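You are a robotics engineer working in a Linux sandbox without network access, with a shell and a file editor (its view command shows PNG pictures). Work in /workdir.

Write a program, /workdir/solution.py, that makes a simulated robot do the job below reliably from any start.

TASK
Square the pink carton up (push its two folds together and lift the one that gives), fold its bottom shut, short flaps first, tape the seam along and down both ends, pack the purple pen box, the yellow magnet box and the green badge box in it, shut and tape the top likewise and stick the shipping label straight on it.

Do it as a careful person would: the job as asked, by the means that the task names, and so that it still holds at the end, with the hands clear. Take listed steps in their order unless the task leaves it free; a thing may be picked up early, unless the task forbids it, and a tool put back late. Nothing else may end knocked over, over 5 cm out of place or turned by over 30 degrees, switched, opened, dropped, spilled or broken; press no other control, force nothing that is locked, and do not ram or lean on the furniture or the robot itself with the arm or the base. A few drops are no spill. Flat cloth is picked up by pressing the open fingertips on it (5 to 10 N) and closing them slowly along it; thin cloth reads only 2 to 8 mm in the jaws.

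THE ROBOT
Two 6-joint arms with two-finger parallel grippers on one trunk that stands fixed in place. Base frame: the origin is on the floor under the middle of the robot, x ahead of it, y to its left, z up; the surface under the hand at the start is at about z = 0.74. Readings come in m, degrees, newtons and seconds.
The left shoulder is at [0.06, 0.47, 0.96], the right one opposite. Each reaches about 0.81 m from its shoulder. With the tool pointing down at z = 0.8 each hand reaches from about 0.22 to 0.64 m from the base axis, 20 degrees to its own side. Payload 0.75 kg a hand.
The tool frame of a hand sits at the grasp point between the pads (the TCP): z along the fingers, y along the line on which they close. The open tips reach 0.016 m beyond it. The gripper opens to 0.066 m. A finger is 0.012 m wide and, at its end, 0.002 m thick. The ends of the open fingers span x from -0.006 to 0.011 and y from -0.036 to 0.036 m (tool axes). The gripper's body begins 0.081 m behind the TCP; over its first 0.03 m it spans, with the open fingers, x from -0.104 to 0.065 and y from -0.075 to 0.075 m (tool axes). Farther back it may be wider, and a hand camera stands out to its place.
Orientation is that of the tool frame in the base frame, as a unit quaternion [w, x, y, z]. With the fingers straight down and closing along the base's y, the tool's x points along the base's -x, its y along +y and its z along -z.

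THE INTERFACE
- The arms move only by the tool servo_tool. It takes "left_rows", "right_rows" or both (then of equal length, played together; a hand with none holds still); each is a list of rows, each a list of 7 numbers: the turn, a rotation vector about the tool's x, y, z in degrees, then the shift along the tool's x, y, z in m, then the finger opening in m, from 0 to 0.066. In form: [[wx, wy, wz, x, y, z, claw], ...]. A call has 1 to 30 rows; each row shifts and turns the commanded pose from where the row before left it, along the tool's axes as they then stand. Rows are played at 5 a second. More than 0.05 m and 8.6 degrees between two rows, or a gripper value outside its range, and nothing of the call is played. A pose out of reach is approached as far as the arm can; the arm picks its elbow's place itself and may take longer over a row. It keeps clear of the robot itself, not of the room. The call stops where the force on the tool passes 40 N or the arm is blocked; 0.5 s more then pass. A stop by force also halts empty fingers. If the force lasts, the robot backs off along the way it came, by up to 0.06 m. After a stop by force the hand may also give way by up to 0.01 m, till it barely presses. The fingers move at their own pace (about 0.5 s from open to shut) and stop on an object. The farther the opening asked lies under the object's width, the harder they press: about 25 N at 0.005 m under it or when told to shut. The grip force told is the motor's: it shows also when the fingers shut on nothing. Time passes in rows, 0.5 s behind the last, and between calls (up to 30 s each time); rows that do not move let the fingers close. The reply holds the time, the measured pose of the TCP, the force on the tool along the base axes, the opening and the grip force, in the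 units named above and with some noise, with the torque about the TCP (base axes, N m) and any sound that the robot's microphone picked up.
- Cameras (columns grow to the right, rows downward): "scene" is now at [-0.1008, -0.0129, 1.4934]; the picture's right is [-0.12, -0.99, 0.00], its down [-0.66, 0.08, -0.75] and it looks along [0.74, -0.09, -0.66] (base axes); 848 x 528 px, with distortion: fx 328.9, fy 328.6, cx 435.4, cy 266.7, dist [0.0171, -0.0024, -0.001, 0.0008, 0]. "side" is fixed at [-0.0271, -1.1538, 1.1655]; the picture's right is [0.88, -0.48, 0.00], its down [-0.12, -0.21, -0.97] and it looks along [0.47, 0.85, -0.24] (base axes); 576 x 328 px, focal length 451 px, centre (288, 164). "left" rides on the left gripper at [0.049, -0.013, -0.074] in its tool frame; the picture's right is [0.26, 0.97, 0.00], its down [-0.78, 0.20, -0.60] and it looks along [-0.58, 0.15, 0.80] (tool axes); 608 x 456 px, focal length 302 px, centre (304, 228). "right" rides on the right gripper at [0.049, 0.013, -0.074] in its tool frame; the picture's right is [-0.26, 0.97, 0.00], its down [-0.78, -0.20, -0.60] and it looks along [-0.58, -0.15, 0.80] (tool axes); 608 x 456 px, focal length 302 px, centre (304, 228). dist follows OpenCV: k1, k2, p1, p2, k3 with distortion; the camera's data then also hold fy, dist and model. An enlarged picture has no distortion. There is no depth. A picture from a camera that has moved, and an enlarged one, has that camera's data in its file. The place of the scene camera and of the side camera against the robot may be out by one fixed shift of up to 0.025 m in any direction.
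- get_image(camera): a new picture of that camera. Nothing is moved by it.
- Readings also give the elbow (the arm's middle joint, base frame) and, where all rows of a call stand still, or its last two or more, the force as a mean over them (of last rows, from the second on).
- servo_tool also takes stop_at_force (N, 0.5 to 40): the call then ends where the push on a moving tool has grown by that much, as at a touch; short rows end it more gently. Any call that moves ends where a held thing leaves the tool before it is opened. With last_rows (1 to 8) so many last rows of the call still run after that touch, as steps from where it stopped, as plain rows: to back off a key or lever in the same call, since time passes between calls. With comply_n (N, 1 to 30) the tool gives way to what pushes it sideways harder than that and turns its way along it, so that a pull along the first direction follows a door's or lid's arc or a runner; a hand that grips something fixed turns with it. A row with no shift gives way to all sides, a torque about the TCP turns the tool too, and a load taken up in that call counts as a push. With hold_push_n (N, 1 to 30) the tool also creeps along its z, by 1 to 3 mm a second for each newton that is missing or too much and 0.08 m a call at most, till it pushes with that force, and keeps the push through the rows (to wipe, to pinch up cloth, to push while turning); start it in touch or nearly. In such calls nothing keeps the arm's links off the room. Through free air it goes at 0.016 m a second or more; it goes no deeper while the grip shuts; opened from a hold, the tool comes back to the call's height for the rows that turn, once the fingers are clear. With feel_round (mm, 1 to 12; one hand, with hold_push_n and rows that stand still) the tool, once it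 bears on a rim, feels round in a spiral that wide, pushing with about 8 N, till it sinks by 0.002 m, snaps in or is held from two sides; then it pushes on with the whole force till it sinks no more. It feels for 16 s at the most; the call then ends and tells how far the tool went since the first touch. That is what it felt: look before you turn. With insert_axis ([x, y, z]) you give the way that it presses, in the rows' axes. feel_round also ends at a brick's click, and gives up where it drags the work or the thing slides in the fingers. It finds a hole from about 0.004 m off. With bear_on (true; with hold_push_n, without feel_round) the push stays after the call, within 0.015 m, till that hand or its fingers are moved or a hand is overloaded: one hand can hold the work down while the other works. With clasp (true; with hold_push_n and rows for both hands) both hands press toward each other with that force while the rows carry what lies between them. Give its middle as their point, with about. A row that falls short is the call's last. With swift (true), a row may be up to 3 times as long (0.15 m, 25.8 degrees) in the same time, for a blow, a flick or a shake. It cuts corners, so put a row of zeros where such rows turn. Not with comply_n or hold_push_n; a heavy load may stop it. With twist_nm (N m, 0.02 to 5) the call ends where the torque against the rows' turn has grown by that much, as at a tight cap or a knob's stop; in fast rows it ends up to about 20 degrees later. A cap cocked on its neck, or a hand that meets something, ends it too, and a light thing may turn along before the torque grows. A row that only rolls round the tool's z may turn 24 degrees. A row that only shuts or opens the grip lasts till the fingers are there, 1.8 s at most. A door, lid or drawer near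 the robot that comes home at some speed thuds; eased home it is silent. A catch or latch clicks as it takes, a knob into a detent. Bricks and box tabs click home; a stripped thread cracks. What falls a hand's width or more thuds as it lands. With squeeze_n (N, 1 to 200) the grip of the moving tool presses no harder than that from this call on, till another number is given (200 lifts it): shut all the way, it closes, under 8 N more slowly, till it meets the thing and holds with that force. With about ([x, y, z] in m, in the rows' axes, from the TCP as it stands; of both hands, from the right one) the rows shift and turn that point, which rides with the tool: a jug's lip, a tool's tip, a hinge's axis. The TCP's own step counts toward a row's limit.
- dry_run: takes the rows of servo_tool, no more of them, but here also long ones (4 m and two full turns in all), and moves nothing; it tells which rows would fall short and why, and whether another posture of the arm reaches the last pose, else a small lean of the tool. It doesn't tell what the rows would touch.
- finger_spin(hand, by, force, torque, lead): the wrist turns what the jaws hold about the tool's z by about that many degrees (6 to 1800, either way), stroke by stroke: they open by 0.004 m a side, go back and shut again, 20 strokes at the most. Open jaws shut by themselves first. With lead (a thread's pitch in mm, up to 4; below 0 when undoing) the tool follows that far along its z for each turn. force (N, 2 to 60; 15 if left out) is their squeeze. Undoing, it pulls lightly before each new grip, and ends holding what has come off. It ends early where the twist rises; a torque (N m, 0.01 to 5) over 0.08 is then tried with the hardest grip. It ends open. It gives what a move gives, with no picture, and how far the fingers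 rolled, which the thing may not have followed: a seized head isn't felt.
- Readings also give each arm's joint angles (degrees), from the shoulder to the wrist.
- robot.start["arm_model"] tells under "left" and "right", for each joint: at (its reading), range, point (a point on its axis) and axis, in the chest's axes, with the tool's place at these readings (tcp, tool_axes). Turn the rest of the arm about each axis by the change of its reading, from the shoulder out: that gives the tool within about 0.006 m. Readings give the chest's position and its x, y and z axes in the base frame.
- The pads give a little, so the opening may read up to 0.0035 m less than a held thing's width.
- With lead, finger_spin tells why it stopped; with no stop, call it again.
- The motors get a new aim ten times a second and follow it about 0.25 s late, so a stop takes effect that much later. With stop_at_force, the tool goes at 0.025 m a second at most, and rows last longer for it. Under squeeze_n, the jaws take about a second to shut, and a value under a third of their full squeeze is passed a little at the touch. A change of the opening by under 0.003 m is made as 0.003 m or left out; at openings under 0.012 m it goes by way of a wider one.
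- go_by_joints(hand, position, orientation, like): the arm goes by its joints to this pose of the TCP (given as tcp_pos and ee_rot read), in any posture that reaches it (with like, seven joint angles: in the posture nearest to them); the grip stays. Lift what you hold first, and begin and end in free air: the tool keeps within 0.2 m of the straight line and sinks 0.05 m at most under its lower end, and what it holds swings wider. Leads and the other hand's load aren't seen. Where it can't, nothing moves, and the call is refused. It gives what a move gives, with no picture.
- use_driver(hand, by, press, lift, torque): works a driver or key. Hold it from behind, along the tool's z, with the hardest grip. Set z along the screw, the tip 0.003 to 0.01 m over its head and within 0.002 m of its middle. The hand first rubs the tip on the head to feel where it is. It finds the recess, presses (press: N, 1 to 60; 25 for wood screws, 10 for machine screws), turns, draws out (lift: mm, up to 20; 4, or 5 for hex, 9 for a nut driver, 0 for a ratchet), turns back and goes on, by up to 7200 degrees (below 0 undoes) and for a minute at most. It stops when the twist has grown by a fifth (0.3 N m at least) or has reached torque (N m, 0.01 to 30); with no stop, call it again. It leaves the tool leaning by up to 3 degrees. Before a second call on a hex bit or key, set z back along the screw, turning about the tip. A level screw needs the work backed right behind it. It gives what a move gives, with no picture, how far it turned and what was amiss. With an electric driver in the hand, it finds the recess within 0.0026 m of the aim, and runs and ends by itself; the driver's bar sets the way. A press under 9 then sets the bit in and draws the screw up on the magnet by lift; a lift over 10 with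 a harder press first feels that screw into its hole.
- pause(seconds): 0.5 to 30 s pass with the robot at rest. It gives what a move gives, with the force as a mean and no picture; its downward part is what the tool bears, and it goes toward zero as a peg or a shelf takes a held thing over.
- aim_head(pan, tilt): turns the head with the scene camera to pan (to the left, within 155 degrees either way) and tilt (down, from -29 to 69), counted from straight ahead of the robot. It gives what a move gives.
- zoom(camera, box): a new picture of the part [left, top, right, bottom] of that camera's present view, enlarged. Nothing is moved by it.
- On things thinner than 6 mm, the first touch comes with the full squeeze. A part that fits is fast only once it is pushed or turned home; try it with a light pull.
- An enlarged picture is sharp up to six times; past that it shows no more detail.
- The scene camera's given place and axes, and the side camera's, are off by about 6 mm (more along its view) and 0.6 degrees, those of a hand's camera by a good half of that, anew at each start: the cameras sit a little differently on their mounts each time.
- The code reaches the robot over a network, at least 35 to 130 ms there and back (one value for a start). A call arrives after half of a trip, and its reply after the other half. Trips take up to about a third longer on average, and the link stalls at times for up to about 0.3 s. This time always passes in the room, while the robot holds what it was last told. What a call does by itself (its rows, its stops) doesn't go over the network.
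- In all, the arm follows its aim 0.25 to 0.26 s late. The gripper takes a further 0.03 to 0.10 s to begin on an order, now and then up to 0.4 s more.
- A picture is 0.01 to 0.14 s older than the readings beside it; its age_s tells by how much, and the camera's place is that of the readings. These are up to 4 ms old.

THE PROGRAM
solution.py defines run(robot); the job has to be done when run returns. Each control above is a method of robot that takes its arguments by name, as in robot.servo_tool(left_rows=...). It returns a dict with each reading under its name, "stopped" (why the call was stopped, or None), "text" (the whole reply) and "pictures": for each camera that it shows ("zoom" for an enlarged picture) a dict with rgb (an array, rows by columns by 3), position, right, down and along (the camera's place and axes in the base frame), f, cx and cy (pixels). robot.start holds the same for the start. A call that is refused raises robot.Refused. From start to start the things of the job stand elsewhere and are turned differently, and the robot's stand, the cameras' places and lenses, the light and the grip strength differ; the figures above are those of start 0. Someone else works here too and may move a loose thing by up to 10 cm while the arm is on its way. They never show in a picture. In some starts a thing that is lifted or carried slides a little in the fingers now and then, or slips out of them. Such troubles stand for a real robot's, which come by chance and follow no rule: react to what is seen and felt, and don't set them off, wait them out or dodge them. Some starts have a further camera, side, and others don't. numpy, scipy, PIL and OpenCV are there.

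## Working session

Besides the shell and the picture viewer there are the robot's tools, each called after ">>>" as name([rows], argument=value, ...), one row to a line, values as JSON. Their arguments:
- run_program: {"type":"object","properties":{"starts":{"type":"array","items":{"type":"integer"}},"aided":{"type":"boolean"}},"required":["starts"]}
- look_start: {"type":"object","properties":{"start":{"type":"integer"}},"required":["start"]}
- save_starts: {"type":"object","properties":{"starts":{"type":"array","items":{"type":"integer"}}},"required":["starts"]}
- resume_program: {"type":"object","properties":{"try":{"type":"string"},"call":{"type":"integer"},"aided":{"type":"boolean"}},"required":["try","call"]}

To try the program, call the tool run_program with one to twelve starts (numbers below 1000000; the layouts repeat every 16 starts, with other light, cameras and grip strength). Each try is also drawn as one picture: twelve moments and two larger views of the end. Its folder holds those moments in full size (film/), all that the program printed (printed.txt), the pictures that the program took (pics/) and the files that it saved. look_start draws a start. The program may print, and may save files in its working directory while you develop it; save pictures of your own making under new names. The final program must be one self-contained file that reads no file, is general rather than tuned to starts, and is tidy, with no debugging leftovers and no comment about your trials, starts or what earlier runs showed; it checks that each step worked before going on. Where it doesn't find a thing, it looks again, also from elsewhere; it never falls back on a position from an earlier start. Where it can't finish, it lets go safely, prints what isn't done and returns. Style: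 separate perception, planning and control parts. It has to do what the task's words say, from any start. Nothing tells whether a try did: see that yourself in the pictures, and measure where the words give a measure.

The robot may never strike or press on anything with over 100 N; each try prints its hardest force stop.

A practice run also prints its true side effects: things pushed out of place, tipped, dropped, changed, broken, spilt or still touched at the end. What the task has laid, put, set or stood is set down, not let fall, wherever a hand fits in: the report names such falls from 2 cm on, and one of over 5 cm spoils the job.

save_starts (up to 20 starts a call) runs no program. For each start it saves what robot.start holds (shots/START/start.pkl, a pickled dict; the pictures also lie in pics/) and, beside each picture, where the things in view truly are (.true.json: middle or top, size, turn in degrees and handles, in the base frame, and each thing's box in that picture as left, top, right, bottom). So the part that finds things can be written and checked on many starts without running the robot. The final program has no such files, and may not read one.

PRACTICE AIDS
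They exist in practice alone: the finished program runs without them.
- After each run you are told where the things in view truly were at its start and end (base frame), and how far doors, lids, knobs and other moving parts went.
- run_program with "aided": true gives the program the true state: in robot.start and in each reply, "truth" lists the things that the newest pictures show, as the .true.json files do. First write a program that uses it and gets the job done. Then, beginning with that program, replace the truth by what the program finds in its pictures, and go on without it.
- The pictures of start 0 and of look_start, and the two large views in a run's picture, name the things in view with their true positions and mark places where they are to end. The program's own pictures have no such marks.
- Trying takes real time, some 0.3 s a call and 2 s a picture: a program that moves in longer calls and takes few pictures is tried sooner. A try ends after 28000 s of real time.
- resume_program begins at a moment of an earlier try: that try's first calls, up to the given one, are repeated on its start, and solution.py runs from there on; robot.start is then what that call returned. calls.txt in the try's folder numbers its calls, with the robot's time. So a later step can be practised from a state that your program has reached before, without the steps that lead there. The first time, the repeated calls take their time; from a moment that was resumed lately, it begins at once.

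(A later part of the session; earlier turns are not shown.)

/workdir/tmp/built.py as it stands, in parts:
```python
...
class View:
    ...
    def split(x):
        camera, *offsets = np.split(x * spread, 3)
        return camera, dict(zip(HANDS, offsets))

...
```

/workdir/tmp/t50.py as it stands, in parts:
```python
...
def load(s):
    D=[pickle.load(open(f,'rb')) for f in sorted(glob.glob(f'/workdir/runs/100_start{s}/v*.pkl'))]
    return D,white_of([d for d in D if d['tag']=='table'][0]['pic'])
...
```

```bash
cd /workdir; ls runs | tail -15; for s in 116 120 109; do echo == $s; cat runs/*144_start$s/printed.txt | cut -c1-220 | head -30; ls runs/*144_start$s | head -20; done; cat tmp/zs.py; cat dev/go.sh; cat dev/run.py
```

```text
141_start89
142_start89
143_start89
144_start109
144_start110
144_start111
144_start112
144_start113
144_start114
144_start115
144_start116
144_start117
144_start118
144_start119
144_start120
== 116
Setback: the purple box has moved
Setback: stopped in row 6 (left hand): the force on the tool passed its limit at 42 N (the readings are from after the stop); the commanded pose is now the measured one
Setback: stopped in row 6 (left hand): the force on the tool passed its limit at 48 N (the readings are from after the stop); the commanded pose is now the measured one
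Setback: stopped in row 6 (left hand): the force on the tool passed its limit at 47 N (the readings are from after the stop); the commanded pose is now the measured one
Setback: stopped in row 6 (left hand): the force on the tool passed its limit at 48 N (the readings are from after the stop); the commanded pose is now the measured one
Setback: stopped in row 6 (left hand): the force on the tool passed its limit at 43 N (the readings are from after the stop); the commanded pose is now the measured one
Setback: stopped in row 5 (left hand): the force on the tool passed its limit at 55 N (the readings are from after the stop); the commanded pose is now the measured one
Setback: stopped in row 6 (left hand): the force on the tool passed its limit at 47 N (the readings are from after the stop); the commanded pose is now the measured one
Setback: stopped in row 6 (left hand): the force on the tool passed its limit at 42 N (the readings are from after the stop); the commanded pose is now the measured one
Stopped: the boxes are in the way. Not done: make room; square the carton up; shut and tape its bottom; turn it over; pack the purple box; pack the yellow box; pack the green box; shut and tape its top; stick the label o
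calls.txt
film
film.png
pics
printed.txt
solution.py
== 120
Setback: the purple box has moved
Setback: the fingers have missed the purple box
Setback: the fingers have missed the purple box
The carton is packed, taped and labelled.
calls.txt
film
film.png
pics
printed.txt
solution.py
== 109
Setback: the fingers have missed the yellow box
The carton is packed, taped and labelled.
calls.txt
film
film.png
pics
printed.txt
solution.py
"""zs.py RUN_startS from to [cols] [w] [minf]: sheet of a run's pictures between two picture numbers"""
import sys,os,cv2,json,numpy as np
d=f'runs/{sys.argv[1]}/pics/'; a,b=int(sys.argv[2]),int(sys.argv[3]); C=int(sys.argv[4]) if len(sys.argv)>4 else 4; W=int(sys.argv[5]) if len(sys.argv)>5 else 440
f=[x for x in sorted((x for x in os.listdir(d) if x.endswith('.png')),key=lambda x:int(x.split('_')[0])) if a<=int(x.split('_')[0])<=b]
if len(sys.argv)>6: f=[x for x in f if eval(sys.argv[6],{'f':json.load(open(d+x[:-4]+'.json'))['f'],'n':int(x.split('_')[0])})]
ims=[]
for x in f:
    im=cv2.imread(d+x); im=np.clip(im*(200/np.percentile(im,90)),0,255).astype(np.uint8)
    im=cv2.resize(im,(W,int(W*.62)),interpolation=cv2.INTER_AREA); cv2.putText(im,x[:-4],(4,16),0,.55,(255,0,0),2); ims.append(im)
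while len(ims)%C: ims.append(np.zeros_like(ims[0]))
cv2.imwrite('tmp/s.png',np.vstack([np.hstack(ims[i:i+C]) for i in range(0,len(ims),C)])); print(len(f))
#!/bin/bash
# usage: go.sh "stage stage from..to" [RUN_startS/mark] [gun|peek]   -> writes solution.py
cd /workdir; dev/snap.sh
S=None; [ -n "$2" ] && S="'/workdir/runs/$2.pkl'"
cat > solution.py <<F
import sys; sys.path.insert(0,'/workdir/dev')
from run import go
def run(robot): go(robot,'$1',$S,'$3')
F
"""Development runner: logs, marks for resuming, truth beside the program's own findings."""
import contextlib, pickle, time, traceback, types
import job, vision, core, cart, gunx, geo
from job import *
np.set_printoptions(precision=3,suppress=True,linewidth=220,legacy='1.25')
mm=lambda v:np.round(np.asarray(v)*1000).astype(int)
S=types.SimpleNamespace(n=0,t=0,tr={},seen={},j=None,more='',names=[],pic=0)
_call=core.Arms.call
def call(s,name,**kw):
    robot=s.robot; box={}
    class Spy:
        Refused=robot.Refused
        def __getattr__(_,n):
            def f(**k):
                S.n+=1; box['r']=r=getattr(robot,n)(**k); return r
            return f
    s.robot=Spy()
    try: return _call(s,name,**kw)
    finally:
        s.robot=robot; r=box.get('r')
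        if r is not None:
            S.t=r.get('t',S.t)
            if 'truth' in r: S.tr={t['name']:t for t in r['truth']}; S.seen.update(S.tr)
            if r.get('stopped'): print('   STOP call',S.n,str(r['stopped'])[:150])
            odd=[l[:160] for l in r['text'].split('\n') if name in('servo_tool','go_by_joints','pause') and not l.startswith(('left_','right_','chest','head','t:','left joints','right joints','stops so far','stopped'))]
            if odd: print('   NOTE',' '.join(odd).replace('heard: ',''))
            if (name=='zoom' or kw.get('camera') in HANDS) and S.j is not None and hasattr(S.j.eyes,'white') and S.j.eyes.correction.any():
                pickle.dump(dict(pic=list(r['pictures'].values())[0],truth=S.tr,white=S.j.eyes.white,cam=S.j.eyes.correction,arms={h:(a.p,a.R,a.q,a.gap) for h,a in s.arm.items()}),open(f'v{S.n:03d}.pkl','wb'))
        else: print('   REFUSED',name)
core.Arms.call=call
def truth_line(tag):
    try:
        c,R,th=cart.pose(S.tr)
        print('     true',tag,mm(c),'hd %.0f'%heading(R[:,0]),'e',np.round(R[:,2],2),'th %.0f'%th,' '.join(''.join(w[0] for w in n.split()[2:4])+':%.0f'%t['now'] for n,t in sorted(S.tr.items()) if n.endswith('flap') and abs(t['now'])>2))
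    except Exception as e: pass
_carton=Eyes.carton
def carton(s,guess,flaps):
    print('   call',S.n+1,end=''); out=_carton(s,guess,flaps); truth_line(''); return out
Eyes.carton=carton
def show(tag,hands):
    for h in hands:
        a=S.j.hands[h]; print(f'   {tag:14s}{h[0].upper()}',mm(a.tip),'miss',mm(a.miss),'F',np.round(a.force).astype(int),'gap %.1f'%(a.gap*1000),'call',S.n)
def mark(name):
    S.names.append(name); name+=str(S.names.count(name)) if S.names.count(name)>1 else ''
    j=S.j; robot=j.hands.robot; j.hands.robot=None
    pickle.dump(dict(job=j,n=S.n,names=S.names,seen=S.seen),open(name+'.pkl','wb')); j.hands.robot=robot; print('MARK',name,'call',S.n,'t %.0f'%S.t)
class B:
    tr=property(lambda s:S.tr); pos=lambda s,h:S.j.hands[h].p; ori=lambda s,h:S.j.hands[h].R
def see(tag,*a):
    j=S.j
    if tag=='mark': return mark(a[0])
    if tag=='setback':
        j.eyes.view(*j.eyes.WHOLE) if hasattr(j.eyes,'white') else 0; return truth_line('setback call %d'%S.n)
    if tag=='pressed':
        l,r=j.hands['left'],j.hands['right']; return print('   pressed',a[1],'d',mm(np.linalg.norm(l.tip-r.tip)))
    if tag=='gun rolled':
        g,st=a[:2]; st=tuple(round(float(x),3) for x in st); r=g.arm; c=j.carton; Bm=np.array([c.u,c.a,Z])
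        print('   roll',str(st).replace(' ',''),'tw%.0f'%a[2],'miss',mm(Bm@r.miss),'track',mm(Bm@(g.track.middle-c.middle)),'F',np.round(Bm@r.force).astype(int),'gap %.1f'%(r.gap*1000),'%.0fN'%r.reading['right_finger_force'],'call',S.n,end=' ')
        if 'gun' in S.more:
            j.eyes.view(r.tip+Z*0.05,0.17)
            try:
                cc,R,th=cart.pose(S.tr); P,tl,ro=gunx.truegun(B(),-c.u); print('true',mm(Bm@(P-cc-Z*LID)),'tilt %.0f roll %.0f'%(tl,ro),'mv',mm(Bm@(cc-c.middle))[:2],end='')
            except Exception as e: pass
        return print()
    show(tag,a)
    if 'peek' in S.more: j.eyes.view(j.hands[a[0]].tip,0.2); truth_line(tag)
job.see=see
ALL='survey clear_table stand_up seal turn_over purple yellow green seal2 stick_label tidy_gun'.split()
def go(robot,stages,state=None,more=''):
    S.more=more
    with open('log.txt','w',buffering=1) as f, contextlib.redirect_stdout(f): go2(robot,stages,state)
    L=open('log.txt').read().split('\n'); print('\n'.join([l[:130] for l in L if any(w in l for w in ('Setback','TROUBLE','CRASH','thud','WARN'))][-7:]+[l for l in L if 'MARK' in l][-1:]))
def go2(robot,stages,state):
    S.tr={t['name']:t for t in robot.start.get('truth',[])}; S.seen=dict(S.tr); S.n=0; S.names=[]
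    if state:
        d=pickle.load(open(state,'rb')); S.j=j=d['job']; j.hands.robot=robot; getattr(j,'gun',j).__dict__.setdefault('taken',False); S.n,S.names,S.seen=d['n'],d['names'],d['seen']
    else: S.j=j=Job(robot)
    steps=dict(zip(ALL,(s for _,s in j.steps())))
    if isinstance(stages,str):
        out=[]
        for w in stages.split():
            if '..' in w: a,z=w.split('..'); out+=ALL[ALL.index(a) if a else 0:ALL.index(z)+1 if z else None]
            else: out.append(w)
        stages=out
    for st in stages:
        name=st if isinstance(st,str) else st.__name__
        try: (steps.get(st) or getattr(j,st))() if isinstance(st,str) else st(j)
        except Trouble as e: print('TROUBLE',name,e); j.withdraw(); return
        except Exception as e: print('CRASH',repr(e),[(f.name,f.lineno) for f in traceback.extract_tb(e.__traceback__)][-3:]); return
        mark(name.rstrip('2'))
```

```bash
cd /workdir; ls runs/144_start116/pics | tr '\n' ' ' | cut -c1-1200; echo; python3 tmp/zs.py 144_start116 0 400 3 560 'n>=78 and n<=100'; sed -n 78,112p runs/144_start116/calls.txt | cut -c1-160
```

```text
000_left.json 000_left.png 000_right.json 000_right.png 000_scene.json 000_scene.png 000_side.json 000_side.png 004_scene.json 004_scene.png 005_zoom.json 005_zoom.png 008_zoom.json 008_zoom.png 011_zoom.json 011_zoom.png 013_zoom.json 013_zoom.png 015_zoom.json 015_zoom.png 018_zoom.json 018_zoom.png 020_zoom.json 020_zoom.png 022_zoom.json 022_zoom.png 025_zoom.json 025_zoom.png 027_zoom.json 027_zoom.png 032_zoom.json 032_zoom.png 034_zoom.json 034_zoom.png 037_zoom.json 037_zoom.png 039_zoom.json 039_zoom.png 041_zoom.json 041_zoom.png 044_zoom.json 044_zoom.png 046_zoom.json 046_zoom.png 049_zoom.json 049_zoom.png 051_zoom.json 051_zoom.png 053_zoom.json 053_zoom.png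 058_left.json 058_left.png 061_zoom.json 061_zoom.png 062_zoom.json 062_zoom.png 066_right.json 066_right.png 069_zoom.json 069_zoom.png 070_zoom.json 070_zoom.png 071_zoom.json 071_zoom.png 072_zoom.json 072_zoom.png 073_zoom.json 073_zoom.png 074_zoom.json 074_zoom.png 081_zoom.json 081_zoom.png 087_zoom.json 087_zoom.png 094_zoom.json 094_zoom.png 102_zoom.json 102_zoom.png 109_zoom.json 109_zoom.png 116_zoom.json 116_zoom.png 123_zoom.json 123_zoom.png 130_zoom.json 130_zoom.png 137_zoom.json 137_zoom.png 144_

3
78 87.2 s servo_tool
79 88.2 s servo_tool
80 89.2 s servo_tool
81 89.3 s zoom
82 91.2 s servo_tool
83 92.0 s go_by_joints
84 92.9 s servo_tool
85 95.5 s servo_tool
86 97.9 s go_by_joints
87 98.0 s zoom
88 100.5 s go_by_joints
89 101.5 s servo_tool
90 102.5 s servo_tool
91 103.5 s servo_tool
92 104.5 s servo_tool
93 104.6 s zoom
94 106.3 s servo_tool
95 107.2 s go_by_joints
96 108.2 s servo_tool
97 110.8 s servo_tool
98 113.1 s go_by_joints
99 113.2 s zoom
100 115.7 s go_by_joints
101 116.7 s servo_tool
102 117.7 s servo_tool
103 118.7 s servo_tool
104 119.7 s servo_tool
105 119.8 s zoom
106 121.7 s servo_tool
107 122.5 s go_by_joints
108 123.3 s servo_tool
109 125.5 s servo_tool
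110 127.7 s go_by_joints
111 127.8 s zoom
112 130.3 s go_by_joints
```

View /workdir/runs/144_start116/film.png

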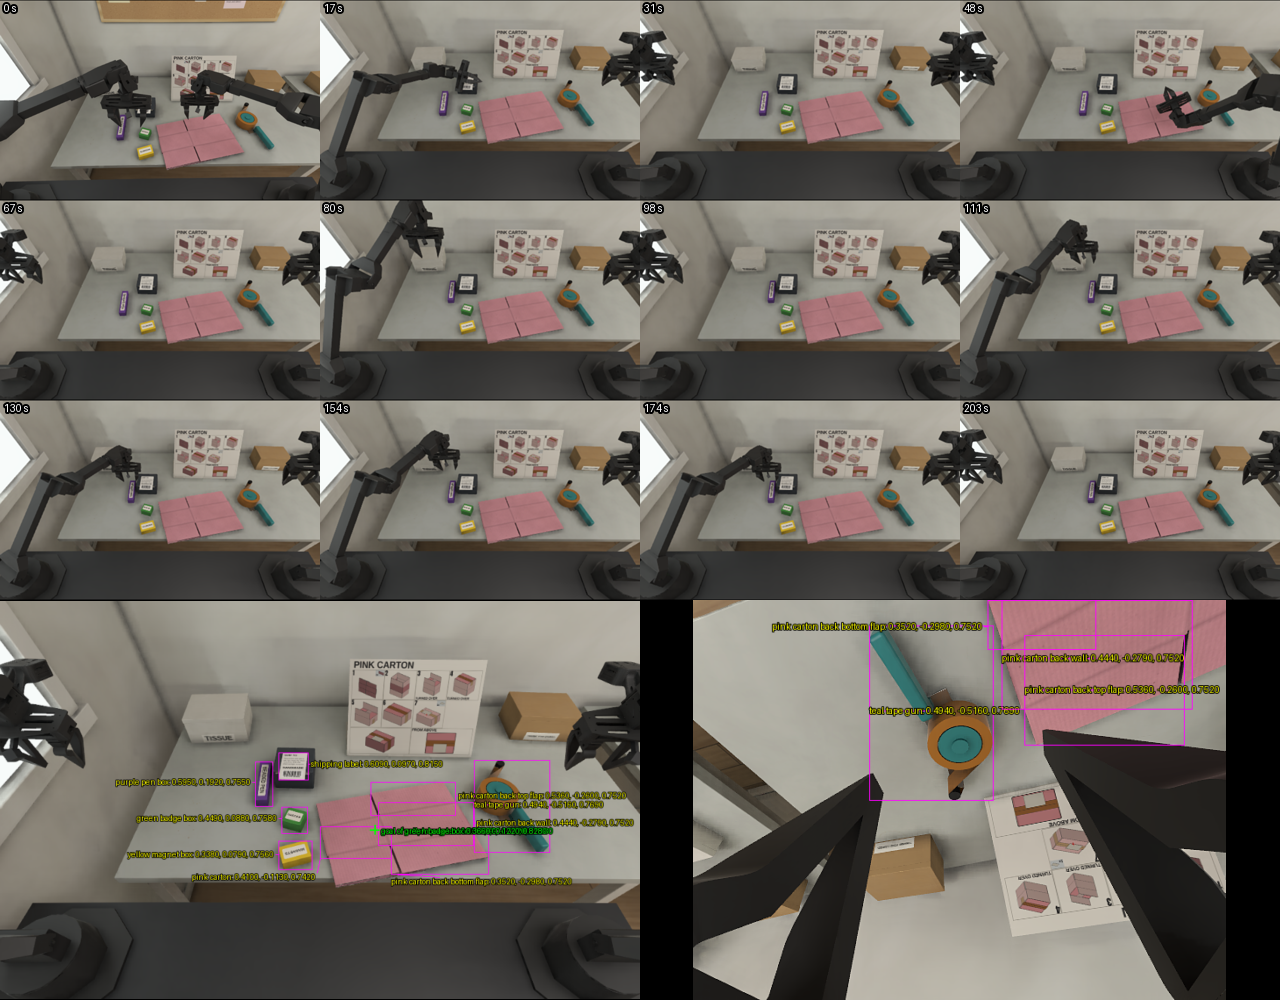

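```bash
cd /workdir; python3 tmp/zs.py 144_start109 73 150 3 600; cp tmp/s.png tmp/s109.png; python3 tmp/zs.py 144_start120 73 135 3 600; sed -n 74,150p runs/144_start109/calls.txt | awk '{printf "%s:%s ", $1, $4}'
```

```text
12
11
74:servo_tool 75:servo_tool 76:servo_tool 77:servo_tool 78:go_by_joints 79:zoom 80:go_by_joints 81:servo_tool 82:servo_tool 83:servo_tool 84:servo_tool 85:zoom 86:servo_tool 87:servo_tool 88:go_by_joints 89:servo_tool 90:servo_tool 91:go_by_joints 92:zoom 93:go_by_joints 94:servo_tool 95:servo_tool 96:servo_tool 97:servo_tool 98:zoom 99:servo_tool 100:servo_tool 101:servo_tool 102:servo_tool 103:servo_tool 104:servo_tool 105:servo_tool 106:go_by_joints 107:zoom 108:go_by_joints 109:servo_tool 110:servo_tool 111:servo_tool 112:servo_tool 113:zoom 114:servo_tool 115:servo_tool 116:servo_tool 117:servo_tool 118:servo_tool 119:servo_tool 120:servo_tool 121:go_by_joints 122:zoom 123:zoom 124:zoom 125:go_by_joints 126:go_by_joints 127:servo_tool 128:servo_tool 129:servo_tool 130:servo_tool 131:servo_tool 132:go_by_joints 133:go_by_joints 134:zoom 135:zoom 136:go_by_joints 137:go_by_joints 138:servo_tool 139:servo_tool 140:servo_tool 141:servo_tool 142:servo_tool 143:servo_tool 144:servo_tool 145:servo_tool 146:servo_tool 147:servo_tool 148:servo_tool 149:servo_tool 150:servo_tool 
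```

View /workdir/tmp/s109.png

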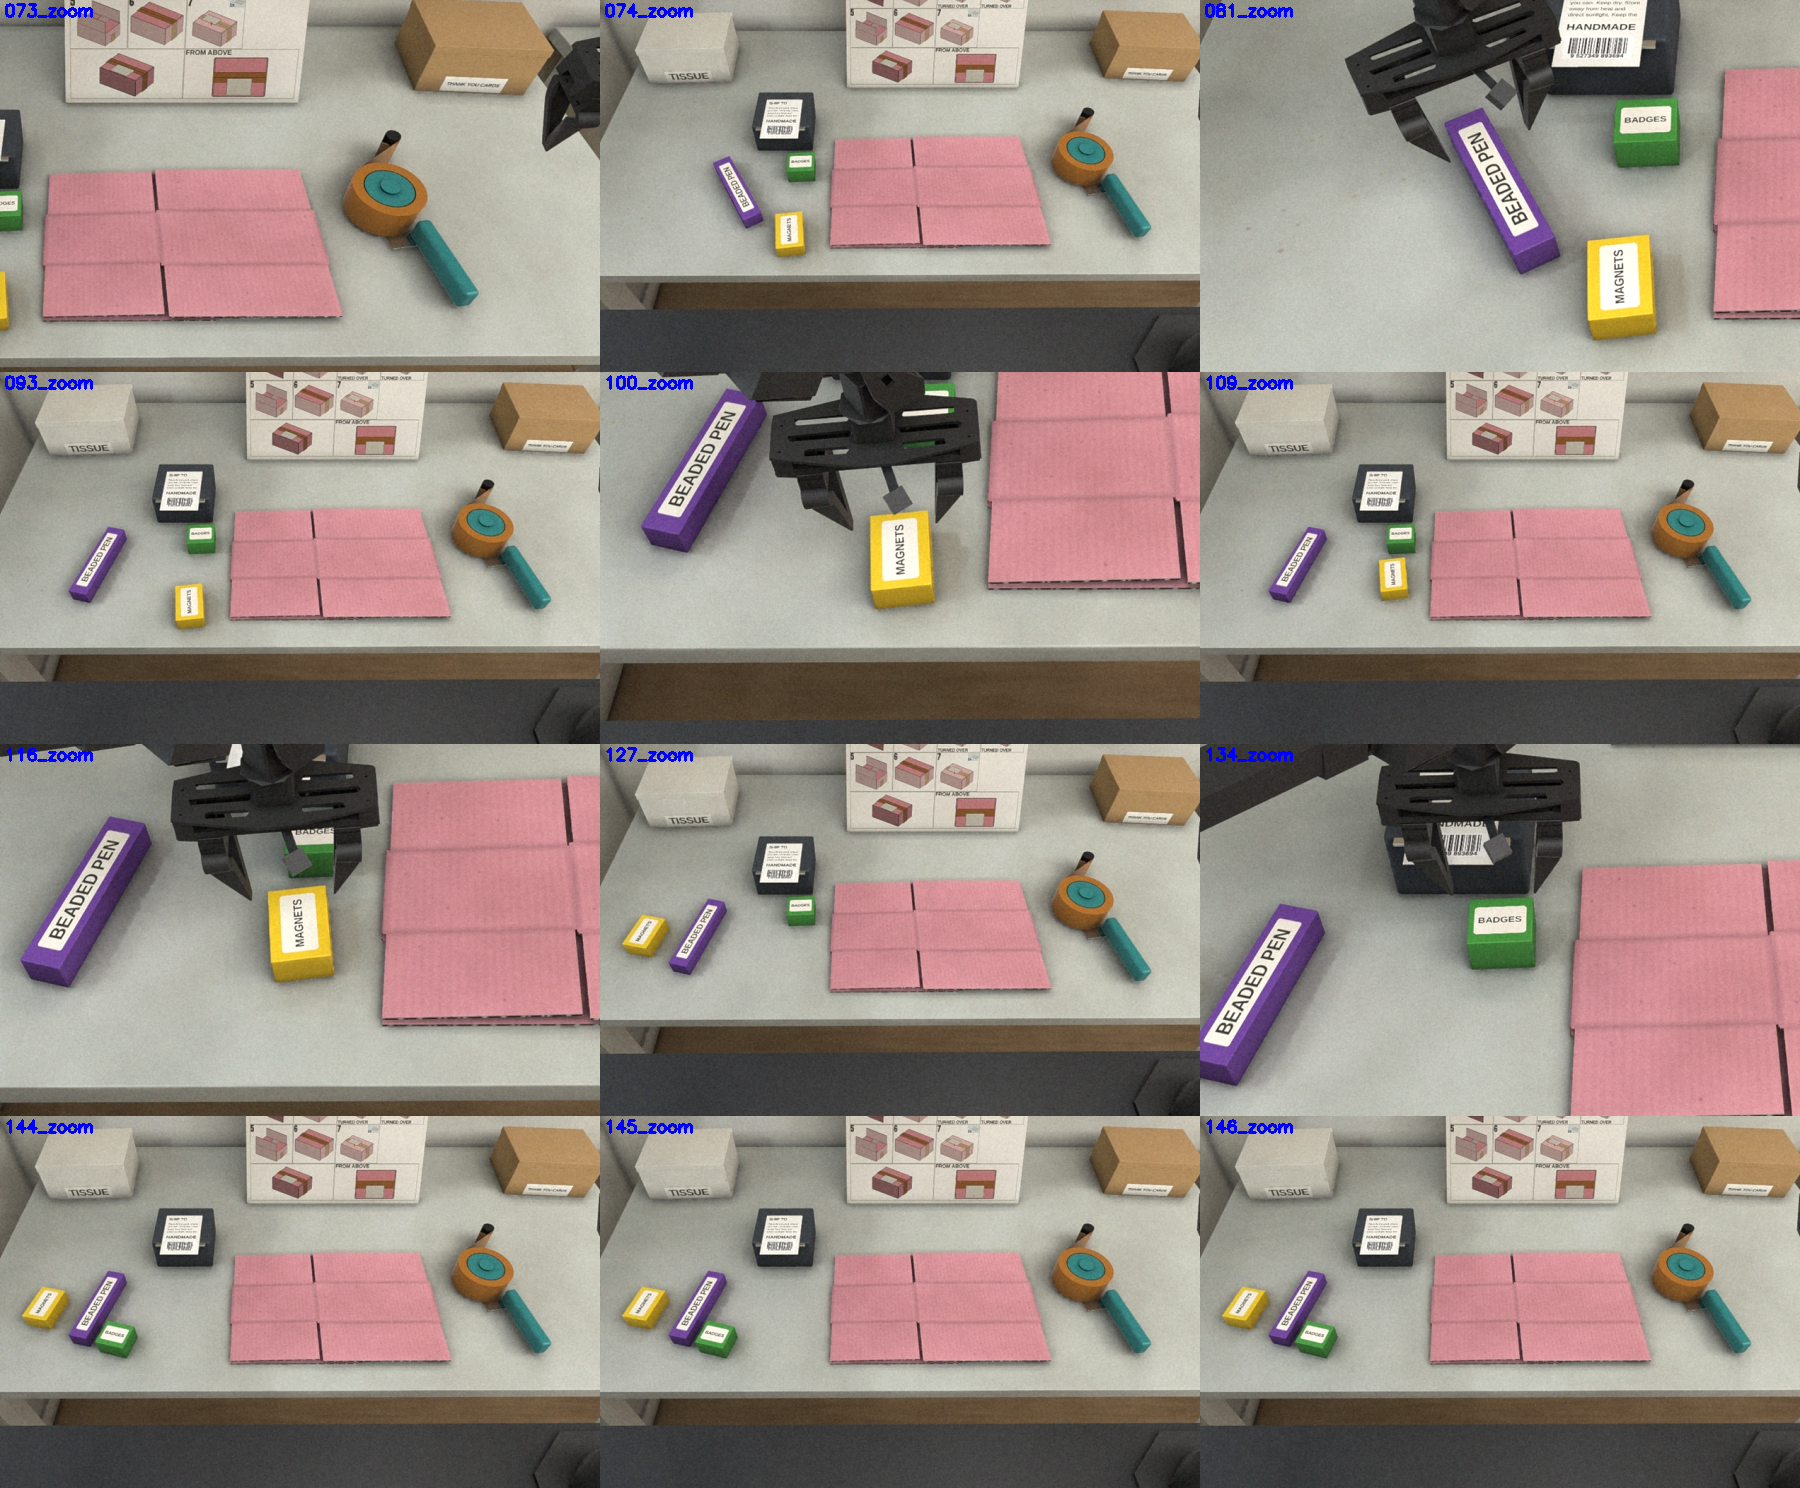

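```bash
cd /workdir; ls shots | tr '\n' ' '; echo; python3 - <<'E'
import json,glob,os,numpy as np
for s in range(16):
    f=sorted(glob.glob(f'shots/{s}/pics/*scene*.true.json'))
    if not f: print(s,'none'); continue
    t=json.load(open(f[0]))
    t=t if isinstance(t,list) else t.get('things',t)
    if s==0: print([ (x['name'],list(x)) for x in t if 'flap' not in x['name']])
    print(s,[(x['name'][:6],np.round(x.get('middle',x.get('top'))[:2],3).tolist(),round(x.get('turn',0))) for x in t if not x['name'].startswith('pink carton ')])
E
```

```text
0 1 10 11 12 13 14 15 2 20 23 26 28 3 32 33 34 36 37 4 5 6 7 8 9 
[('pink carton', ['name', 'centre', 'size', 'yaw', 'tilt', 'foot_top_z']), ('purple pen box', ['name', 'centre', 'size', 'yaw', 'tilt', 'foot_top_z', 'box']), ('pink carton inside', ['name', 'top', 'size', 'yaw']), ('yellow magnet box', ['name', 'centre', 'size', 'yaw', 'tilt', 'foot_top_z', 'box']), ('green badge box', ['name', 'centre', 'size', 'yaw', 'tilt', 'foot_top_z', 'box']), ('shipping label', ['name', 'centre', 'size', 'yaw', 'tilt', 'foot_top_z', 'box']), ('pink carton back wall', ['name', 'centre', 'moves', 'axis', 'pivot', 'now', 'shut_open', 'box']), ('pink carton left wall', ['name', 'centre', 'moves', 'axis', 'pivot', 'now', 'shut_open', 'box']), ('pink carton right wall', ['name', 'centre', 'moves', 'axis', 'pivot', 'now', 'shut_open'])]Traceback (most recent call last):
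  File "<stdin>", line 8, in <module>
TypeError: 'NoneType' object is not subscriptable
```

```bash
cd /workdir; python3 - <<'E'
import json,glob,os,pickle,numpy as np
L={}
for s in range(16):
    d={}
    for f in sorted(glob.glob(f'shots/{s}/pics/*.true.json')):
        t=json.load(open(f)); t=t if isinstance(t,list) else t.get('things',t)
        for x in t:
            if 'yaw' in x and 'centre' in x: d[x['name'].split()[0]]=(x['centre'],x['yaw'],x['size'])
    L[s]=d
    print(s,' '.join(f"{k}({v[0][0]:.3f},{v[0][1]:.3f},{v[1]:.0f})" for k,v in d.items()))
print(L[0]); pickle.dump(L,open('tmp/layouts.pkl','wb'))
E
python3 - <<'E'
import cv2,numpy as np,json,glob
ims=[]
for s in (0,3,5,7,9,12,13,14):
    f=glob.glob(f'/workdir/shots/{s}/pics/*_scene.png')[0]; c=json.load(open(f[:-4]+'.json')); im=cv2.imread(f)
    if s==0: print(list(c))
    P=np.array(c['position']); A=np.array([c['right'],c['down'],c['along']])
    xs=np.linspace(1.0,0.2,320); ys=np.linspace(0.8,-0.2,400)
    pts=np.array([[[x,y,0.74] for y in ys] for x in xs]); l=(pts-P)@A.T
    px=np.float32(np.array([c['cx'],c['cy']])+c['f']*l[...,:2]/l[...,2:])
    o=cv2.remap(im,px,None,cv2.INTER_LINEAR)
    for x in (0.3,0.4,0.5,0.6,0.7): cv2.line(o,(0,int((1-x)*400)),(400,int((1-x)*400)),(0,0,255),1)
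    for y in (0.2,0.3,0.4,0.5): cv2.line(o,(int((0.8-y)*400),0),(int((0.8-y)*400),320),(255,0,0),1)
    cv2.putText(o,str(s),(5,20),0,.7,(0,255,255),2); ims.append(o)
cv2.imwrite('/workdir/tmp/s.png',np.vstack([np.hstack(ims[:4]),np.hstack(ims[4:])]))
E
```

```text
0 pink(0.484,-0.111,-94) purple(0.449,0.227,104) yellow(0.347,0.117,147) green(0.484,0.087,-165) shipping(0.653,0.113,-112)
1 pink(0.478,-0.124,-86) purple(0.491,0.112,60) yellow(0.359,0.086,-30) green(0.531,0.241,-95) shipping(0.600,0.120,-90) label(0.626,0.120,-90)
2 pink(0.447,-0.128,-69) purple(0.521,0.229,178) yellow(0.361,0.128,84) green(0.489,0.113,-65) shipping(0.627,0.129,-97) label(0.653,0.126,-97)
3 pink(0.503,-0.128,-87) purple(0.416,0.164,-177) yellow(0.366,0.046,-11) green(0.477,0.062,-46) shipping(0.653,0.085,-119)
4 pink(0.410,-0.113,-78) purple(0.503,0.227,-177) yellow(0.338,0.079,107) green(0.449,0.088,-108) shipping(0.609,0.097,-92)
5 pink(0.401,-0.122,-82) purple(0.436,0.176,-10) yellow(0.483,0.081,-35) green(0.449,0.291,64) shipping(0.629,0.096,-72)
6 pink(0.434,-0.126,-59) purple(0.445,0.174,-1) yellow(0.475,0.267,-1) green(0.362,0.057,-71) shipping(0.613,0.137,-75)
7 pink(0.409,-0.148,-80) purple(0.479,0.257,-38) yellow(0.356,0.043,-151) green(0.513,0.072,86) shipping(0.626,0.142,-78) teal(0.494,-0.516,10)
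8 pink(0.447,-0.131,-60) purple(0.394,0.109,-106) yellow(0.588,0.238,145) green(0.549,0.103,163) shipping(0.643,0.091,-87)
9 purple(0.525,0.250,92) yellow(0.370,0.090,-6) green(0.396,0.209,-87) shipping(0.618,0.085,-115) label(0.642,0.074,-115)
10 purple(0.463,0.152,-2) yellow(0.415,0.081,-1) green(0.445,0.248,-98) shipping(0.624,0.174,-111) teal(0.494,-0.516,10)
11 pink(0.461,-0.084,-97) purple(0.489,0.245,-160) yellow(0.353,0.112,101) green(0.497,0.152,174) shipping(0.648,0.115,-118)
12 pink(0.475,-0.061,-91) purple(0.539,0.237,-154) yellow(0.369,0.138,-79) green(0.468,0.104,-173) shipping(0.707,0.169,-59) label(0.729,0.182,-59)
13 pink(0.470,-0.055,-90) purple(0.456,0.250,31) yellow(0.355,0.136,7) green(0.515,0.128,-87) shipping(0.600,0.170,-90) label(0.626,0.170,-90)
14 pink(0.505,-0.141,-89) purple(0.379,0.194,-136) yellow(0.391,0.042,-74) green(0.498,0.210,-166) shipping(0.623,0.123,-118) label(0.646,0.111,-118)
15 pink(0.470,-0.105,-90) purple(0.453,0.189,16) yellow(0.379,0.060,91) green(0.477,0.059,7) shipping(0.600,0.120,-90)
{'pink': ([0.484, -0.111, 0.742], -94.0, [0.24, 0.101, 0.004]), 'purple': ([0.449, 0.227, 0.755], 104.0, [0.165, 0.036, 0.03]), 'yellow': ([0.347, 0.117, 0.756], 147.0, [0.075, 0.05, 0.032]), 'green': ([0.484, 0.087, 0.758], -165.0, [0.055, 0.05, 0.036]), 'shipping': ([0.653, 0.113, 0.815], -112.0, [0.076, 0.114, 0.0])}
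['position', 'right', 'down', 'along', 'f', 'cx', 'cy', 'fy', 'dist', 'model', 'age_s']
```

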